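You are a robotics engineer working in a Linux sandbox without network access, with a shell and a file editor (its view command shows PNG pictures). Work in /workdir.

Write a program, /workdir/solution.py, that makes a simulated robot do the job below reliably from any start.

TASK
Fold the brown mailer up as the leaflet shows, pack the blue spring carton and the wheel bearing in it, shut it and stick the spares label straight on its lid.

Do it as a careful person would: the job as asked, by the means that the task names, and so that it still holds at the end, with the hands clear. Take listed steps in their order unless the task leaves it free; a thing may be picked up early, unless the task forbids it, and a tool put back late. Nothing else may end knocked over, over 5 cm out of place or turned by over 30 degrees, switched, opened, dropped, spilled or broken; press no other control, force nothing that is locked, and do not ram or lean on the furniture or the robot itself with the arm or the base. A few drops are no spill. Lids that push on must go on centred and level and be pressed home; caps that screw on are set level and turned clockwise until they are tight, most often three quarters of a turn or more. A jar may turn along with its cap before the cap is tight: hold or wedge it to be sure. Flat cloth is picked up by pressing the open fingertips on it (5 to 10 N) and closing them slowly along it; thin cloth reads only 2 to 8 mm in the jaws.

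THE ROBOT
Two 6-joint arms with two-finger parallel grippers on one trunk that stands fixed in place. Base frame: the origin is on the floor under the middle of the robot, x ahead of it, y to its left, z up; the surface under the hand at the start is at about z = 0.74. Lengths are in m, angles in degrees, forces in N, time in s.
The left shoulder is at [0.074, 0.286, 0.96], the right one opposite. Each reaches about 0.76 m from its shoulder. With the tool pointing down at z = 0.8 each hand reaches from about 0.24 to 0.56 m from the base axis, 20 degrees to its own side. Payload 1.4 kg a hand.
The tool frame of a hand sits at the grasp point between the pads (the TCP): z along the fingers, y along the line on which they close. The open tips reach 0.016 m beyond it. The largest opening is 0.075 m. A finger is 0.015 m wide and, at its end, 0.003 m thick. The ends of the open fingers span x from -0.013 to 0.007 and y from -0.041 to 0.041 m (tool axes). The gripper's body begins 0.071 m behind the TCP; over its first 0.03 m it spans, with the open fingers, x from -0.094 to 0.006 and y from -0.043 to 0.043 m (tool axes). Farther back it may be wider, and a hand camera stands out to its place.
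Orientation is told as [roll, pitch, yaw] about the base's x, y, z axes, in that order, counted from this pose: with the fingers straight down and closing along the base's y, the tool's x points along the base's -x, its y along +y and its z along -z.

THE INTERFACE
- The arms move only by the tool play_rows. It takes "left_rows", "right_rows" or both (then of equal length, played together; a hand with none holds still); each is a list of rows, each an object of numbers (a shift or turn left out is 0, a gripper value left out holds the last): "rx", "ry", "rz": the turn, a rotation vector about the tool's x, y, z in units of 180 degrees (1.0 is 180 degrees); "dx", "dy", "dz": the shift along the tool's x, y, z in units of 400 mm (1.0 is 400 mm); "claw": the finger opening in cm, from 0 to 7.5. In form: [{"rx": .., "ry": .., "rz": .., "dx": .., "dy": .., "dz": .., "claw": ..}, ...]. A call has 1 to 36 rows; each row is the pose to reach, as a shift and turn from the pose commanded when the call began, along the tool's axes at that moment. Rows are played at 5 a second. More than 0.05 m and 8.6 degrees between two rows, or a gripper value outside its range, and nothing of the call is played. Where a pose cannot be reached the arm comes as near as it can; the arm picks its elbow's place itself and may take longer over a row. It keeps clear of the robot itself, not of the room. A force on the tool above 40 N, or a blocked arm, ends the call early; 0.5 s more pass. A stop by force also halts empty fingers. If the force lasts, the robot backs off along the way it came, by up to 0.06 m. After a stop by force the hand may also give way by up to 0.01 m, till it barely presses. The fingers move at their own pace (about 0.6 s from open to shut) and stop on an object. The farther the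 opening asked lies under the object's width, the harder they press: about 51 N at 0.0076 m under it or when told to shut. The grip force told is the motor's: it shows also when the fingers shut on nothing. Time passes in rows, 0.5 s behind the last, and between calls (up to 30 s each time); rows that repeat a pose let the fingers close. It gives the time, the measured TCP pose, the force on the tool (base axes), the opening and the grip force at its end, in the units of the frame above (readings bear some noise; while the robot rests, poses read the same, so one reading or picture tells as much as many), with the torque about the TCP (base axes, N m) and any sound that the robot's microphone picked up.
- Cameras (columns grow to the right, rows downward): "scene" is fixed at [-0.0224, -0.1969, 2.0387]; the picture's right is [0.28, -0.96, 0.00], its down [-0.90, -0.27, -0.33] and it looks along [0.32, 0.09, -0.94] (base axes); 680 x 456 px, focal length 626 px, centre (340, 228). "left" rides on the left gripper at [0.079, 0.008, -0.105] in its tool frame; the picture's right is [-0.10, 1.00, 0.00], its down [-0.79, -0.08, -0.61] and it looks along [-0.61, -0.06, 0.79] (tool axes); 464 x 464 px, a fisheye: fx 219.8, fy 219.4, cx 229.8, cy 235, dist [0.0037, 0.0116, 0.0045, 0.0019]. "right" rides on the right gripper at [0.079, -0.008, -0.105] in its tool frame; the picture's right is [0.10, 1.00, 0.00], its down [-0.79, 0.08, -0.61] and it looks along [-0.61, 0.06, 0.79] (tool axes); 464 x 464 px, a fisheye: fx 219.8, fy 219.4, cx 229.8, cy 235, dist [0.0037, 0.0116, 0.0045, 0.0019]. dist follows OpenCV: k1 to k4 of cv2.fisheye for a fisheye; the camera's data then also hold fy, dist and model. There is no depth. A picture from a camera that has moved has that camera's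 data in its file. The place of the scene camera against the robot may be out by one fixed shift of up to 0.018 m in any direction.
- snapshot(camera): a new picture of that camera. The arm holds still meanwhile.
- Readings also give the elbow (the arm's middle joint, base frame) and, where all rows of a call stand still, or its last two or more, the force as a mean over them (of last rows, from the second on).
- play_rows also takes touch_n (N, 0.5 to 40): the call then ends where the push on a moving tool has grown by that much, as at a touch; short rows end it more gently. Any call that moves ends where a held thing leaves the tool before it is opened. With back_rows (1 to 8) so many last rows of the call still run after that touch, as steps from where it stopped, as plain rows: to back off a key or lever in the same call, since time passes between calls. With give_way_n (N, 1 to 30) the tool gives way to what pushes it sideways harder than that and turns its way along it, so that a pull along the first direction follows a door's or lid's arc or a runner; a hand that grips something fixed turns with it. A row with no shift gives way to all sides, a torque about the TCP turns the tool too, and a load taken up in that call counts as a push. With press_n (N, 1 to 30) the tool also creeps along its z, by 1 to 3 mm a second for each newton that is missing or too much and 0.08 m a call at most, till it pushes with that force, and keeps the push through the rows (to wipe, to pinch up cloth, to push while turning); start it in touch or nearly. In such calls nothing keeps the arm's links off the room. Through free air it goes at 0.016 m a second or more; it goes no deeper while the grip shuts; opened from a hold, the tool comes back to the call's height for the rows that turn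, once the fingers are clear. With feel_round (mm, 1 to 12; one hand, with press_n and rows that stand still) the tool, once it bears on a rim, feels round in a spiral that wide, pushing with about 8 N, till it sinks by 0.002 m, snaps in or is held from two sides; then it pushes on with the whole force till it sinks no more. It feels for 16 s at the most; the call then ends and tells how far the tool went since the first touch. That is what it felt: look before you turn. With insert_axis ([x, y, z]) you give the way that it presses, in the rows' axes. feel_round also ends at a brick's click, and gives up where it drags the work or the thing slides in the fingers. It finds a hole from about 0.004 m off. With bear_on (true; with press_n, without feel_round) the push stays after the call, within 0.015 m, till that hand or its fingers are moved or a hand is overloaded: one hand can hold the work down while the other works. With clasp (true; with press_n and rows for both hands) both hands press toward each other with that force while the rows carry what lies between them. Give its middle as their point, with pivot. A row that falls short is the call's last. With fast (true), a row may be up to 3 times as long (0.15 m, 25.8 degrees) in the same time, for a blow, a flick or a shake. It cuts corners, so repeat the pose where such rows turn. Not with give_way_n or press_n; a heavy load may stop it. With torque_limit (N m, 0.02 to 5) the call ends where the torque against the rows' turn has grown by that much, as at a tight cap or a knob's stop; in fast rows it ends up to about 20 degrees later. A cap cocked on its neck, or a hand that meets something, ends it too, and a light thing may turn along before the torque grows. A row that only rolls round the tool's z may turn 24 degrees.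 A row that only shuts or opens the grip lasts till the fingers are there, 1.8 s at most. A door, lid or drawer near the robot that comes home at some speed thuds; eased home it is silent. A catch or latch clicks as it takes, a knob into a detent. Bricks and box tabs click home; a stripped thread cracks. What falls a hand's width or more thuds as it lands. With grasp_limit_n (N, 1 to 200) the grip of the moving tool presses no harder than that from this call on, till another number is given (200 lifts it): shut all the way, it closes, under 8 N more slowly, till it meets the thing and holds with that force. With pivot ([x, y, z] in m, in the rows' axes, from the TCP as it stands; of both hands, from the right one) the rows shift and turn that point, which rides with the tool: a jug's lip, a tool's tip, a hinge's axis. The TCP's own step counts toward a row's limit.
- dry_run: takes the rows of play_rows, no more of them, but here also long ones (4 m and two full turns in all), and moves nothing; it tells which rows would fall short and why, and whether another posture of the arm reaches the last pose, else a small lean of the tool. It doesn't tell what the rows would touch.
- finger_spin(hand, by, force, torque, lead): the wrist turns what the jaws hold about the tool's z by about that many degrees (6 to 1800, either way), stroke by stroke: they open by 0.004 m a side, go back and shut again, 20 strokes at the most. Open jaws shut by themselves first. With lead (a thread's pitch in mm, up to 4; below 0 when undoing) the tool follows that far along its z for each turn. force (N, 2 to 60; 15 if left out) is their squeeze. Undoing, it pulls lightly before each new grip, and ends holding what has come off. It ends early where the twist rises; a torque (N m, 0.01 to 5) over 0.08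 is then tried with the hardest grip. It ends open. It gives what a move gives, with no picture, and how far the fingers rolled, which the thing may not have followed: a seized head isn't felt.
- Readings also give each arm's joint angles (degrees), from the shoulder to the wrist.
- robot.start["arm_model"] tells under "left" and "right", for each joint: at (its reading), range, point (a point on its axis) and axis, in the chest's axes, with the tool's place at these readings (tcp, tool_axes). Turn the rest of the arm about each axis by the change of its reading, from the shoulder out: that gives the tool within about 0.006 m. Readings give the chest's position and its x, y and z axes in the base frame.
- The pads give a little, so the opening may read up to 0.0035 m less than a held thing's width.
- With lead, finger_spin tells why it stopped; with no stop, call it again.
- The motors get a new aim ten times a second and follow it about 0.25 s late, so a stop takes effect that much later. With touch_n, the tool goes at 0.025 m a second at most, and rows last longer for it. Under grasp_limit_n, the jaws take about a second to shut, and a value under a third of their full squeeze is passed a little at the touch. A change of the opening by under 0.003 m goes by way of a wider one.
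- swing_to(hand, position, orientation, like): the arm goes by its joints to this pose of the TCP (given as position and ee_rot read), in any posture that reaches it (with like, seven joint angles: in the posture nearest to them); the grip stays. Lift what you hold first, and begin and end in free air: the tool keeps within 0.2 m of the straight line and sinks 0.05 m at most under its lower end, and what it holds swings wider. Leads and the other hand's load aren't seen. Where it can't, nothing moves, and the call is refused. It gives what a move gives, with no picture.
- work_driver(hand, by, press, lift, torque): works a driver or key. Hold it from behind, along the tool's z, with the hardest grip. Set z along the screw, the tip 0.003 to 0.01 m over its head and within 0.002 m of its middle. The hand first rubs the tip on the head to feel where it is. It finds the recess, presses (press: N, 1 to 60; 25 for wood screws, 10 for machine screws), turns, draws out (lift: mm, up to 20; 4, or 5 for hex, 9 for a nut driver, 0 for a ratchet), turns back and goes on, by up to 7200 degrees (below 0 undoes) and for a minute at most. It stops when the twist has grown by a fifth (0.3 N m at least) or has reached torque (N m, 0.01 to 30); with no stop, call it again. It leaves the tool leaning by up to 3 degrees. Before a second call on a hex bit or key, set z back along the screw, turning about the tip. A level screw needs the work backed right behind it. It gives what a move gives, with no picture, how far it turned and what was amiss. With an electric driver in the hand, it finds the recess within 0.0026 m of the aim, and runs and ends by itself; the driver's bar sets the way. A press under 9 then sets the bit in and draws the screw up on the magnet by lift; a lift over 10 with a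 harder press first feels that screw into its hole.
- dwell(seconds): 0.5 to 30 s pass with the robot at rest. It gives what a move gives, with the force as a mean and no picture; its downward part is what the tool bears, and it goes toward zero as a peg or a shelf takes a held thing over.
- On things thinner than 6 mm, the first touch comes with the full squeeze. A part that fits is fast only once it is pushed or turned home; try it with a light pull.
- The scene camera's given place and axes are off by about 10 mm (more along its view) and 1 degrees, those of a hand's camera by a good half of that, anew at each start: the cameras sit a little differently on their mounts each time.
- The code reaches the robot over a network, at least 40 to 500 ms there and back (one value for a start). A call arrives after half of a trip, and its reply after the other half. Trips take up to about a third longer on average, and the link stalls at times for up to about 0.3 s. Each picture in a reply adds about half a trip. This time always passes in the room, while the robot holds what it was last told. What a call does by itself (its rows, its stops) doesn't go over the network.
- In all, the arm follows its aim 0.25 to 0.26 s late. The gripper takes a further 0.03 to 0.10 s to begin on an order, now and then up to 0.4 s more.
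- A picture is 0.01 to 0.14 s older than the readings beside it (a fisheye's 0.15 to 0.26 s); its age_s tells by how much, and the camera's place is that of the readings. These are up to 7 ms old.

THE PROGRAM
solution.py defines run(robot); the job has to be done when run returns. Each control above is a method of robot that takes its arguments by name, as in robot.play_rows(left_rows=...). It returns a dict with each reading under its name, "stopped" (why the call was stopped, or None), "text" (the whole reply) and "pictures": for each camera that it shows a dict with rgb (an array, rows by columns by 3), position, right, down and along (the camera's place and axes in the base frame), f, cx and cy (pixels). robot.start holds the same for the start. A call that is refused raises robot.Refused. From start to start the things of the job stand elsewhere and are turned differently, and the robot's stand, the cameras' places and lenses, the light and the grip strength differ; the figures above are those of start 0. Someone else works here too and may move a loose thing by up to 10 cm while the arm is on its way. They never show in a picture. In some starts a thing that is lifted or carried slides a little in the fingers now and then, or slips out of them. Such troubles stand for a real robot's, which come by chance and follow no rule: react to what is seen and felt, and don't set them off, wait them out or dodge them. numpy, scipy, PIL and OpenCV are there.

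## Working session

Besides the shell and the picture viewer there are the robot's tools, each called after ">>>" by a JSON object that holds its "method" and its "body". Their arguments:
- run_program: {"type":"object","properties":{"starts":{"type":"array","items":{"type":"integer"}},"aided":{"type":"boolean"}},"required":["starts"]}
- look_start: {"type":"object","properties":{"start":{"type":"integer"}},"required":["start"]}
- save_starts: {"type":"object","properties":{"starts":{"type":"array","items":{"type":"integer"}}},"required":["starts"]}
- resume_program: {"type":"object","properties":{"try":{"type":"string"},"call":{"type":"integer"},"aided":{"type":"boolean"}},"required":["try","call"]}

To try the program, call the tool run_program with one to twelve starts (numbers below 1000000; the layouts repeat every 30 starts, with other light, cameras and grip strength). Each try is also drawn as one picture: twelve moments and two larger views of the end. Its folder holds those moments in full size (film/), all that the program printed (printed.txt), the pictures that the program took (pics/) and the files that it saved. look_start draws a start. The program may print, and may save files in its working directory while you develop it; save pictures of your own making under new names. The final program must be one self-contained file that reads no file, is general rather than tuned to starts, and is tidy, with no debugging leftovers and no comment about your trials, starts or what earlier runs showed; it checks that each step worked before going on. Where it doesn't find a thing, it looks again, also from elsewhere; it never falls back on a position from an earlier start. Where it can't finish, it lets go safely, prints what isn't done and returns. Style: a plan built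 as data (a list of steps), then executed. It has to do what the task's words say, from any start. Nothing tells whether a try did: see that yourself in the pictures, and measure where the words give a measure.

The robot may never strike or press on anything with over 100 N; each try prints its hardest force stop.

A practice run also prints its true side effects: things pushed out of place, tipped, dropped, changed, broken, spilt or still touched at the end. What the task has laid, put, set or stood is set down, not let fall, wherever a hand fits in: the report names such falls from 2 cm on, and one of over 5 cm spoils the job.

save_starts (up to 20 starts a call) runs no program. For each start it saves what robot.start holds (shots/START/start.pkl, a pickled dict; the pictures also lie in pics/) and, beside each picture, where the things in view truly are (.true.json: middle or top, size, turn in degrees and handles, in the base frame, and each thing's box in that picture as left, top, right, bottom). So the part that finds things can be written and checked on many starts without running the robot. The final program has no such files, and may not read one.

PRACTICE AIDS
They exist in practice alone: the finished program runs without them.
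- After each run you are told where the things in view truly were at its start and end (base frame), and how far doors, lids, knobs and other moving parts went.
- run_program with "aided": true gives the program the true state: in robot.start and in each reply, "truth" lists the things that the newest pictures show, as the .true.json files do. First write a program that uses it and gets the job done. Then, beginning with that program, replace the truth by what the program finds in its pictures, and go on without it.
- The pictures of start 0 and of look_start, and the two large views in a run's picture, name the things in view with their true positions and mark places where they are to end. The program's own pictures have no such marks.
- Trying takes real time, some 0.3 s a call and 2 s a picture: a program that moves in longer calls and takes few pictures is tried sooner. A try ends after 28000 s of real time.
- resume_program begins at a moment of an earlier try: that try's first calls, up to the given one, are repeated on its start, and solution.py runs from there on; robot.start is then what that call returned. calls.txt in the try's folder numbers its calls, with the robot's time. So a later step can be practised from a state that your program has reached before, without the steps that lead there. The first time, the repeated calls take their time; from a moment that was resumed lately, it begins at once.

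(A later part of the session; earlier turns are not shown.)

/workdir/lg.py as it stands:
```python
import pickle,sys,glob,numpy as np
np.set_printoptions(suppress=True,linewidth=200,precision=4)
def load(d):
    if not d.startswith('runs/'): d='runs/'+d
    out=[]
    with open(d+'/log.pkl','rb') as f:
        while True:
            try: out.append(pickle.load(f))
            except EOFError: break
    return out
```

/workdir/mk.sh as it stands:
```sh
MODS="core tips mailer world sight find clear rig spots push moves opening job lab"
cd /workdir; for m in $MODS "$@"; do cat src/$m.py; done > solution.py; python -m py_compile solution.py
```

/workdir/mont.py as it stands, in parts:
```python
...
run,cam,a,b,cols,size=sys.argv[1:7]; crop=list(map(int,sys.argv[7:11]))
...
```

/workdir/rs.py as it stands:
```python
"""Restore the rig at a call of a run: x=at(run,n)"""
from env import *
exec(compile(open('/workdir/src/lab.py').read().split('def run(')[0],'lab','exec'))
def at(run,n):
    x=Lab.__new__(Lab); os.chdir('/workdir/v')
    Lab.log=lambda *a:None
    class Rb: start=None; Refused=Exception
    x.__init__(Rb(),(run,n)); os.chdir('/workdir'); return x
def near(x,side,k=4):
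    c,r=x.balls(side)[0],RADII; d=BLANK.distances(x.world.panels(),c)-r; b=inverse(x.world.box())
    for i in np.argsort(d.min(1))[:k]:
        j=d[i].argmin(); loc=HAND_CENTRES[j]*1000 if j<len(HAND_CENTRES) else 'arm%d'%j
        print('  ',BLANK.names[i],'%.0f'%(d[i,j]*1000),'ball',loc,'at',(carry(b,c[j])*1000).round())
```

```bash
cd /workdir && for r in 031 032 033 034 035; do echo "== $r"; cut -c1-150 runs/${r}_start5/notes.txt | head -90; done | head -230
```

```text
== 031
164 job R[91 -10 73]g34/0F[-2 1 0] fw=86 bw=87 l=4 tf=46 lfe=-7 rfe=90 rbe=90 row=90 rwt=77 riw=102 box 421 201 -84
164 up 0.0344 0.0 [89.7, 76.6, 102.5] {}
165 job R[88 -9 73]g0/36F[1 0 1]
165 shut 0.0002 35.9 [89.6, 76.9, 102.3] {}
166 job R[89 -12 65]g0/37F[1 -2 5] rwt=80 riw=99 click, click
166 2 0.0002 36.6 [90.3, 80.4, 98.8] {'heard': 'click, click'}
167 job R[89 -13 63]g0/37F[2 -3 7]
167 5 0.0002 36.6 [90.4, 80.4, 98.8] {}
168 job R[89 -14 62]g0/36F[1 -2 11]
168 8 0.0002 36.5 [90.4, 80.5, 98.7] {}
169 job R[89 -16 59]g0/36F[2 -2 14]
169 12 0.0002 36.3 [90.4, 80.7, 98.5] {}
170 job R[90 -10 73]g0/36F[1 -1 -1]
170 off 0.0002 36.5 [89.6, 80.8, 98.4] {}
171 look s 129 212
== 032
137 hold_do L[-38 46 193]g2/50F[2 -2 6] fw=86 bw=84 l=3 tf=45 lfe=-7 rfe=94 rbe=97 row=21 box 421 198 -85
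139 look r 77 214 [-2 2 2]
140 roll_si R[189 1 50]g0/38F[2 0 0] row=31 rwt=3 riw=3
141 roll_si R[132 1 97]g0/39F[1 0 0] row=64 rwt=7 riw=6
142 roll_si R[108 0 84]g59/0F[0 0 2] row=91
143 hold_do L[-38 32 192]g2/50F[0 1 7] bw=87
144 roll_si R[98 -3 79]g60/0F[3 -1 2] rwt=15 riw=12
145 roll_si R[85 -3 70]g60/0F[1 1 2] rwt=35
146 roll_si R[75 -4 54]g60/0F[2 0 3] rwt=63
147 roll_si R[72 -3 43]g52/0F[4 -2 3] tf=46 rwt=90 riw=11
148 roll_si R[73 -3 35]g46/1F[0 -1 4] rbe=96 rwt=98 riw=22
149 roll_si R[76 -2 27]g38/1F[-1 2 1] rbe=94 riw=41
150 roll_si R[81 0 26]g32/1F[-5 5 0] riw=50
151 roll_si R[84 0 24]g28/2F[6 -3 0] rfe=92 riw=55
152 roll_si R[85 -1 24]g23/10F[-1 1 1] rbe=92 riw=62
153 roll_si R[88 0 26]g17/22F[0 0 0] rfe=91 rwt=80 riw=86
154 roll_si R[88 -1 23]g18/8F[0 -1 7] rwt=82
155 roll_si R[87 -1 21]g21/5F[2 -1 1] rbe=90 rwt=87 riw=77
156 roll_si R[80 -1 25]g34/0F[2 0 0] row=88 rwt=82 riw=67
157 roll_si R[84 0 24]g26/1F[-4 4 1] row=90 rwt=86 riw=71
158 roll_si R[87 0 23]g23/4F[4 -3 1] rbe=91 riw=77
159 roll_si R[89 -1 25]g13/21F[0 1 1] rwt=72 riw=100 box 421 200 -84
160 roll_si R[91 -2 22]g9/8F[-1 0 7] rbe=90 rwt=75 riw=106
161 roll_si R[90 -1 18]g20/0F[0 0 0] rwt=80 riw=100
162 roll_si R[91 -1 18]g35/0F[0 0 0]
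163 roll_si R[93 -10 43]g35/0F[-4 4 0]
164 roll_si R[92 -10 73]g35/0F[-4 4 -1]
165 roll_si R[90 -10 71]g0/36F[-1 0 0]
166 roll_si R[94 -16 61]g0/36F[2 -3 10] click, click
167 roll_si R[92 -12 82]g0/36F[1 0 0]
167 LATCH 2
168 look s 125 211
168 side1
168 chose place_for (0.42 0.04 -88) 12 left lid wing
169 hold_do L[-35 37 195]g2/50F[0 -2 0] tf=44 box 427 201 -84
170 let_go L[-33 3 233]g56/0F[0 1 0] l=1 tf=31
173 look r 120 234 [-2 1 -1]
174 take_wa R[90 -26 28]g40/0F[1 -2 0]
175 take_wa R[93 -25 29]g9/30F[0 0 1] rwt=81 box 425 205 -83
176 shift_b R[95 -28 30]g9/30F[-1 1 2] box 426 45 -88
177 hold_do R[94 -29 29]g9/30F[-1 0 6]
178 look s 188 228
180 look l 93 249 [-1 0 -1]
181 sweep L[-123 -85 28]g0/39F[0 -2 0] lfe=-2
182 sweep L[-79 -32 32]g0/38F[-1 2 1] lfe=116
183 sweep L[-62 -45 28]g0/39F[-1 2 0] lfe=162 box 426 42 -88
184 sweep L[-109 -26 31]g0/38F[1 1 1] lfe=91
185 sweep L[-118 -34 80]g0/38F[1 0 -2]
187 look l 52 123 [2 0 0]
188 sweep L[-126 63 27]g0/38F[0 2 -1] lfe=89
189 sweep L[-76 24 29]g0/38F[-1 1 0] lfe=91 lbe=120
190 sweep L[-59 44 30]g0/39F[-1 -2 0] lbe=171
191 sweep L[-108 24 33]g0/39F[0 -3 2] lbe=97
192 sweep L[-121 13 78]g0/38F[0 1 -1]
193 chose crease_side 14 22 front wall
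194 crease_ R[54 -28 149]g9/30F[3 -2 1] box 414 84 -75 tilt44
195 crease_ R[92 -30 31]g9/29F[0 0 2] box 432 40 -88
196 hold_do R[92 -32 29]g9/30F[-1 2 7] low=19
197 look s 188 238
198 hold_do R[91 -30 29]g9/29F[0 0 6]
200 look l 76 190 [-1 1 -1]
201 roll_si L[-189 6 49]g0/39F[-1 0 -1] low=30 lwt=4 liw=3
202 roll_si L[-133 2 98]g0/38F[-1 0 -1] low=63 lwt=7 liw=6
203 roll_si L[-112 0 79]g60/0F[0 0 2] low=90
204 hold_do R[91 -31 28]g9/29F[0 1 6]
205 roll_si L[-101 -2 75]g60/0F[-2 -1 0] lfe=93 lwt=13 liw=10
206 roll_si L[-90 -2 67]g60/0F[-4 -3 3] lwt=33 liw=13 box 431 37 -89
207 roll_si L[-79 -3 53]g60/0F[-3 1 3] lwt=63
208 roll_si L[-71 -4 42]g52/0F[0 0 1] lwt=91 liw=10
209 roll_si L[-70 -3 36]g46/1F[-1 -1 3] lbe=95 lwt=98 liw=20
210 roll_si L[-72 -2 27]g40/1F[0 0 3] liw=40
211 roll_si L[-78 -1 26]g32/1F[1 0 1] lbe=94 liw=48
212 !! stopped in the held thing left the tool; the commanded pose is now the measured o
212 roll_si L[-81 -1 28]g31/2F[4 2 0] lfe=91 liw=53
213 roll_si L[-82 -1 27]g28/1F[1 -1 2]
214 !! stopped in the held thing left the tool; the commanded pose is now the measured o
214 roll_si L[-84 -1 29]g23/2F[0 0 0] lfe=89 lbe=89 lwt=87 liw=73 box 431 34 -89
215 roll_si L[-86 -2 28]g22/1F[0 0 0]
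216 roll_si L[-88 0 29]g17/24F[1 0 2] lwt=80 liw=86
217 roll_si L[-89 -1 28]g17/8F[-1 -3 10] lwt=82
218 roll_si L[-87 -2 24]g20/1F[-1 -2 2] lwt=87 liw=78 box 431 36 -89
219 roll_si L[-87 -2 24]g34/0F[0 -2 1] low=88 lwt=84 liw=71
220 roll_si L[-87 -8 51]g34/0F[3 3 -1] low=83 lwt=68 liw=57
221 roll_si L[-91 -12 79]g34/0F[0 2 1] low=52 lwt=57 liw=49
222 roll_si L[-90 -10 77]g0/35F[0 0 1]
223 roll_si L[-96 -19 61]g0/36F[-2 -4 12] low=48 lwt=65 liw=54
224 roll_si L[-93 -11 88]g0/35F[0 0 0] lwt=57 liw=49
224 LATCH 0
226 hold_do R[95 -29 53]g9/30F[0 0 -1] box 453 50 -89 tilt6
227 let_go R[95 -64 100]g36/0F[-1 1 -1] box 457 51 -92
== 033
198 hold_do R[90 -30 29]g9/30F[0 0 6] fw=86 bw=87 tf=31 lfe=91 lbe=96 low=18 rfe=90 rbe=90 row=90 rwt=81 riw=100 box 431 39 -88
200 look l 75 188 [-1 2 -2]
201 roll_si L[-190 7 49]g0/38F[-2 0 -1] low=30 lwt=4 liw=3
202 roll_si L[-134 2 99]g0/39F[0 1 -1] low=63 lwt=7 liw=6
203 roll_si L[-112 1 79]g60/0F[0 0 0] low=90 lwt=6
204 hold_do R[91 -31 28]g9/29F[0 1 7]
205 roll_si L[-102 -1 75]g60/0F[-2 1 1] lfe=92 lwt=13 liw=11
206 roll_si L[-90 -2 67]g60/0F[-3 0 1] lwt=33 liw=13
207 roll_si L[-78 -3 53]g60/0F[-2 1 3] lwt=62 liw=11
208 roll_si L[-71 -3 42]g52/0F[-1 0 1] lwt=91 liw=10
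209 roll_si L[-71 -3 35]g46/2F[-1 -2 3] lwt=98 liw=20 box 430 37 -89
210 roll_si L[-73 -1 25]g40/1F[-3 -3 5] lbe=94 liw=40
211 roll_si L[-79 1 25]g34/0F[0 0 1] liw=48
212 roll_si L[-82 1 25]g27/1F[1 0 2] liw=56
213 !! stopped in the held thing left the tool; the commanded pose is now the
214 heed R[92 -30 28]g9/30F[0 1 6] lfe=90 lbe=90 lwt=89 liw=73 box 432 34 -89
214 roll_si L[-84 4 28]g21/1F[1 0 0]
215 roll_si L[-84 2 27]g21/1F[1 0 2]
216 roll_si L[-91 1 28]g8/50F[0 0 3] lwt=70 liw=110
217 roll_si L[-91 0 26]g9/9F[0 -1 9] lwt=78 liw=103
218 roll_si L[-94 -6 17]g17/0F[0 0 0] lwt=79 liw=100
219 roll_si L[-94 -6 17]g34/0F[0 0 0]
220 roll_si L[-95 -13 47]g34/0F[2 3 -1]
221 roll_si L[-93 -14 79]g34/0F[0 -2 0]
222 roll_si L[-92 -13 77]g0/36F[0 0 1]
223 roll_si L[-110 -44 36]g0/36F[0 -1 0]
224 roll_si L[-94 -15 87]g0/36F[0 1 0]
224 LATCH 0
226 hold_do R[91 -29 30]g9/30F[0 0 -1]
227 let_go R[88 -71 70]g36/0F[-1 2 -1] riw=98
229 look s 173 198
229 side2
230 look s 173 199
== 034
222 click_h L[-71 -2 72]g0/35F[0 0 1] fw=86 bw=87 tf=31 lfe=90 lbe=90 low=90 lwt=79 liw=100 rfe=90 rbe=90 row=90 rwt=81 riw=99 box 432 33 -89
223 click_h L[-73 -4 56]g0/36F[1 1 6] click, click
224 click_h L[-72 -4 86]g0/36F[-1 0 -1]
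226 hold_do R[92 -29 30]g9/30F[0 1 0] box 431 36 -89
227 let_go R[90 -70 71]g36/0F[-1 2 -2]
229 look s 175 198
229 side2
230 look s 175 199
== 035
229 chose pack (180 -35) 14 tuck flap
231 take L[-462 -111 6]g74/0F[0 0 1] fw=86 bw=87 tf=31 lfe=90 lbe=90 low=90 lwt=81 liw=99 rfe=89 rbe=90 row=90 rwt=81 riw=98 box 429 35 -89
232 take L[-462 -112 6]g45/24F[0 0 1]
233 take L[-460 -115 65]g45/24F[0 0 -1]
233 True
234 pack L[-32 -43 77]g45/24F[-2 -2 -1]
235 look l 113 212 [0 -1 0]
236 pack L[-30 -3 20]g45/24F[1 1 1]
237 pack L[-31 -4 9]g45/24F[-2 -3 4] box 432 34 -89
238 pack L[-31 -4 6]g54/0F[-1 -1 1]
239 pack L[-30 -43 84]g54/0F[0 1 -1]
239 chose pack (0 -35) 14 tuck flap
241 take L[-558 -122 9]g74/0F[1 0 2]
242 take L[-558 -122 9]g46/24F[0 0 0]
243 take L[-554 -125 67]g46/25F[-2 3 -3]
243 True
244 pack L[26 -44 75]g46/24F[-2 -2 -1]
245 look l 104 212 [0 0 -1]
246 pack L[27 -5 15]g46/24F[2 0 0]
247 pack L[30 -3 11]g46/24F[-2 -2 5]
248 pack L[31 -2 5]g56/0F[-1 -1 0]
249 pack L[31 -41 84]g56/0F[1 1 -1]
251 look s 172 198
251 {'centre': [0.432, 0.064, 0.752], 'yaw': -179.0, 'tilt': 0}
251 {'centre': [0.436, 0.003, 0.751], 'yaw': 1.0, 'tilt': 0}
253 look r 105 170 [-1 1 1]
254 take_ha R[49 46 193]g50/0F[0 -1 0]
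255 take_ha R[49 49 195]g2/49F[0 -2 1] l=2 tf=29
256 take_ha R[49 49 194]g2/49F[0 -1 4]
257 hold_do R[49 49 193]g2/49F[-1 2 7] tf=30
258 look s 138 198
258 chose fold_wing (0 0.45 55 -95 120 180) 20 tuck flap
260 look l 100 173 [1 0 1]
261 sweep L[-121 66 121]g0/2F[-1 2 0]
262 sweep L[-66 30 122]g0/2F[-2 -1 1] llw=122 box 429 32 -87
263 sweep L[-56 45 121]g0/1F[-3 -3 0] llw=154
264 sweep L[-100 20 125]g0/2F[1 -2 -1] llw=87
265 sweep L[-114 4 166]g0/2F[0 0 -2]
267 bend_fl R[49 51 166]g2/49F[0 -2 8] l=-1 tf=97 tilt5
268 bend_fl R[48 19 181]g2/49F[0 -1 6] l=11 tf=53
269 hold_do R[48 37 188]g2/49F[0 -1 0] l=2
270 let_go R[49 -2 219]g57/0F[0 2 0] tf=51
271 look s 147 191
274 look l 120 181 [0 1 0]
275 take_ha L[-50 37 190]g50/0F[1 -1 0]
276 take_ha L[-50 39 192]g2/50F[0 0 1]
277 take_ha L[-50 40 190]g2/50F[-1 0 5]
278 hold_do L[-50 40 189]g2/50F[0 1 6]
279 look s 133 191
279 chose fold_wing (0 0.45 68 -95 120 180) 21 tuck flap
281 look r 66 169 [-4 1 3]
282 sweep R[115 63 116]g0/38F[0 3 0]
283 sweep R[71 36 118]g0/38F[3 1 -1] rlw=124 box 424 33 -90
284 sweep R[58 49 116]g0/38F[3 -2 0] l=1 tf=53 rlw=166
285 sweep R[97 23 121]g0/38F[1 -4 2] rlw=93
286 sweep R[114 10 153]g0/39F[0 1 0]
288 hold_do L[-50 41 192]g2/50F[0 1 0]
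289 let_go L[-49 -1 229]g56/0F[0 1 -1] tf=51
290 look s 125 180
290 wings
293 look l 72 107 [-1 0 0]
294 shut L[1 61 200]g48/1F[0 0 1] l=3 tf=57
296 shut L[0 54 180]g51/0F[0 2 4] l=13 tf=66
298 shut L[0 56 173]g47/1F[0 0 8] bw=89 l=16 tf=70
300 shut L[1 28 166]g39/1F[-1 -1 7] l=29 tf=60
302 shut L[1 -4 143]g41/0F[1 2 3] l=51 tf=51 box 439 33 -92
304 shut L[1 -15 130]g43/1F[0 1 2] l=61
306 shut L[1 -24 117]g45/0F[0 0 2] l=71 box 441 33 -92
308 shut L[1 -31 107]g48/0F[-1 -1 3] l=78 box 447 32 -93
310 shut L[1 -34 96]g46/0F[-1 -1 3] l=84 llw=89
312 shut L[1 -38 92]g42/0F[0 -1 0] box 451 32 -94
314 shut L[2 -45 78]g60/0F[-2 -3 5]
316 shut L[-1 -57 63]g74/0F[-1 -2 1]
318 shut L[0 -59 65]g74/0F[-2 -4 5] l=86 tf=37 box 453 30 -94
320 shut L[0 -61 62]g74/0F[-2 -1 10] tf=29
322 shut L[1 -59 65]g74/0F[-2 -3 3] tf=31
324 shut L[-1 -60 105]g74/0F[0 -1 -2] l=62 tf=45
327 dwell l=54
328 look s 100 131
```

View /workdir/start0/pics/000_scene.png

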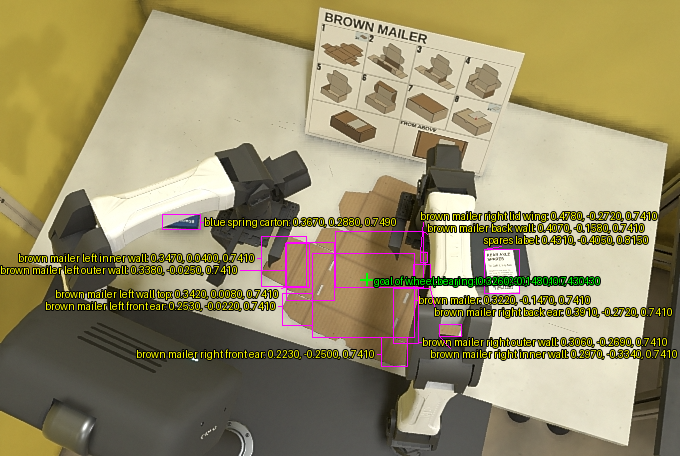

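```bash
cd /workdir && cut -c1-170 runs/039_start5/notes.txt | head -50; ls runs/039_start5/pics | grep png | head -40; cat mont.py; cat env.py; cat v/t24.py | head -20
```

```text
321 chose label_way ((right label 1 0 0 0.0) 54 52 -20) 19 joint 3
323 look r 28 136 [1 1 2]
324 stick_l R[249 -60 71]g30/0F[0 -2 1] fw=85 bw=91 l=91 tf=88 lfe=90 lbe=90 low=90 lwt=81 liw=98 llw=89 rfe=90 rbe=90 row=90 rwt=81 riw=98 rlw=93 box 425 31 -87
325 L in [262. -24. 75.] yaw -19.9 {'tilt': 0, 'foot_top_z': [0.814, 0.816]}
326 stick_l R[248 -56 88]g0/50F[-1 -1 3]
327 L shut [260. -21. 84.] yaw -19.9 {'tilt': 0, 'foot_top_z': [0.815, 0.832]}
328 stick_l R[240 -92 157]g0/50F[1 0 -1]
329 L pull [251. -65. 129.] yaw -19.9 {'tilt': 43, 'foot_top_z': [0.839, 0.899]}
331 look r 96 121 [0 2 -1]
332 stick_l R[18 -39 78]g0/50F[1 0 1]
333 L laid [20. -5. 72.] yaw 0.1 {'tilt': 8, 'foot_top_z': [0.8, 0.824]}
335 look l 33 123 [-2 -1 0]
336 stick_l L[8 21 75]g0/36F[1 4 0]
337 stick_l L[7 21 62]g0/34F[1 2 5]
338 stick_l R[17 -39 78]g16/0F[0 0 0]
339 L open [21. -7. 68.] yaw 0.1 {'tilt': 11, 'foot_top_z': [0.8, 0.817]}
340 stick_l R[16 -53 76]g16/0F[-2 1 -1]
341 stick_l R[15 -66 87]g16/0F[-1 0 -1]
342 stick_l R[19 -67 134]g16/0F[-2 1 -1]
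343 L away [21. -9. 60.] yaw 0.1 {'tilt': 1, 'foot_top_z': [0.799, 0.802]}
345 stick_l L[16 0 74]g0/35F[2 2 -1]
346 stick_l L[14 0 61]g0/36F[0 0 6]
347 L dab [21. -9. 60.] yaw 0.1 {'tilt': 2, 'foot_top_z': [0.797, 0.802]}
348 stick_l L[17 -18 74]g0/35F[2 3 0]
349 stick_l L[14 -21 60]g0/35F[0 0 4]
350 L dab [21. -9. 60.] yaw 0.1 {'tilt': 2, 'foot_top_z': [0.797, 0.802]}
351 stick_l L[15 -38 74]g0/35F[1 3 0]
352 stick_l L[14 -39 60]g0/35F[0 0 5]
353 L dab [21. -9. 60.] yaw 0.1 {'tilt': 2, 'foot_top_z': [0.797, 0.802]}
354 stick_l L[-2 -36 73]g0/35F[3 4 -1]
355 stick_l L[-6 -39 60]g0/36F[0 2 5]
356 L dab [21. -9. 60.] yaw 0.1 {'tilt': 2, 'foot_top_z': [0.797, 0.802]}
357 stick_l L[36 -38 77]g0/35F[-2 -3 0]
358 stick_l L[34 -40 60]g0/35F[0 0 5]
359 L dab [21. -9. 60.] yaw 0.1 {'tilt': 2, 'foot_top_z': [0.797, 0.802]}
360 stick_l L[38 33 78]g0/35F[-2 -4 0]
361 stick_l L[36 33 62]g0/35F[0 -2 4]
362 L dab [21. -9. 60.] yaw 0.1 {'tilt': 2, 'foot_top_z': [0.797, 0.802]}
363 stick_l L[-3 34 72]g0/35F[0 2 -1]
364 stick_l L[-4 33 62]g0/35F[1 0 6]
365 L dab [21. -9. 60.] yaw 0.1 {'tilt': 2, 'foot_top_z': [0.797, 0.802]}
366 stick_l L[-4 34 97]g0/35F[0 0 -1]
368 dwell
369 L end [21. -9. 60.] yaw 0.1 {'tilt': 2, 'foot_top_z': [0.797, 0.802]}
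370 look s 117 142
383_scene.png
385_right.png
387_right.png
389_right.png
391_right.png
393_right.png
395_right.png
397_left.png
401_left.png
405_left.png
410_left.png
413_left.png
416_left.png
419_left.png
422_left.png
425_left.png
428_left.png
433_scene.png
434_scene.png
import sys,glob,cv2,numpy as np
# mont.py run cam first last cols size [x0 y0 x1 y1]
run,cam,a,b,cols,size=sys.argv[1:7]; crop=list(map(int,sys.argv[7:11]))
fs=[f for f in sorted(glob.glob(f'/workdir/runs/{run}/pics/*_{cam}.png')) if int(a)<=int(f.split('/')[-1].split('_')[0])<=int(b)]
ims=[]
for f in fs:
    im=cv2.imread(f)
    if crop: im=im[crop[1]:crop[3],crop[0]:crop[2]]
    k=int(size)/im.shape[1]; im=cv2.resize(im,None,fx=k,fy=k,interpolation=cv2.INTER_AREA if k<1 else cv2.INTER_CUBIC); cv2.putText(im,f.split('/')[-1][:-4],(3,14),0,.45,(0,0,255),1); ims.append(im)
cols=int(cols); ims+=[ims[0]*0]*(-len(ims)%cols)
cv2.imwrite('/workdir/v/a.png',np.vstack([np.hstack(ims[i:i+cols]) for i in range(0,len(ims),cols)]))
import os,sys,pickle,re,numpy as np
np.set_printoptions(suppress=True,linewidth=200,precision=4)
for n in open('/workdir/mk.sh').read().split():
    pass
MODS=re.search(r'MODS="([^"]*)"',open('/workdir/mk.sh').read()).group(1).split()
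for m in MODS: exec(compile(open('/workdir/src/%s.py'%m).read(),m,'exec'))
from lg import load
def world_at(log,n):
    r=[r for r in log if r['n']<=n]
    w=World(log[0]); w.x=r[-1]['x'].copy(); w.last_seen=r[-1]['last_seen']
    c=[a['cov'] for a in r if a.get('cov') is not None]
    if c: w.cov=c[-1].astype(float)
    return w
import sys; sys.path.insert(0,'/workdir')
from rs import *
def shot(run,n):
    x=at(run,n-1); d=[d for d in load(run) if d['n']==n][0]; cam=list(d['pictures'])[0]
    y=at(run,n); sh=Shot(d['pictures'][cam],cam,y.world); return y,y.prepare(sh)
if __name__=='__main__':
  ims=[]
  for run in ('041_start3','041_start11','041_start0','041_start9'):
    x,sh=shot(run,18); f=locate(sh,LOOKS['carton'],x.things['carton'].pose,.13); print(run,f.score,f.agreement,brief(f.pose),brief(x.things['carton'].pose),sh.white)
    ims.append((sh.evidence('blue')*127+128).astype('u1'))
    x,sh=shot(run,15); x=at(run,17); sh.pose=x.world.camera(sh)
    f=locate(sh,LOOKS['table']._replace(parts=[(p*(1,.3,1),w) for p,w in LOOKS['table'].parts]),placed(.42,.64,-90),(0,.13),0,1); print('  edge',f.pose[1,3],f.score,f.agreement)
    f=locate(sh,LOOKS['table'],placed(.55,.64,-90),(0,.13),0,1); print('  edge',f.pose[1,3],f.score,f.agreement)
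  cv2.imwrite('v/a.png',np.hstack(ims))
```

```bash
cd /workdir && python mont.py 039_start5 right 389 396 4 330 && python - <<'E'
import cv2,numpy as np
a=cv2.imread('v/a.png'); b=cv2.imread('runs/039_start5/pics/434_scene.png')[150:400,200:560]; b=cv2.resize(b,None,fx=1.5,fy=1.5)
o=np.zeros((a.shape[0]+b.shape[0],a.shape[1],3),'u1'); o[:a.shape[0]]=a; o[a.shape[0]:,:b.shape[1]]=b; cv2.imwrite('v/a.png',o)
E
```

```text
(no output)
```

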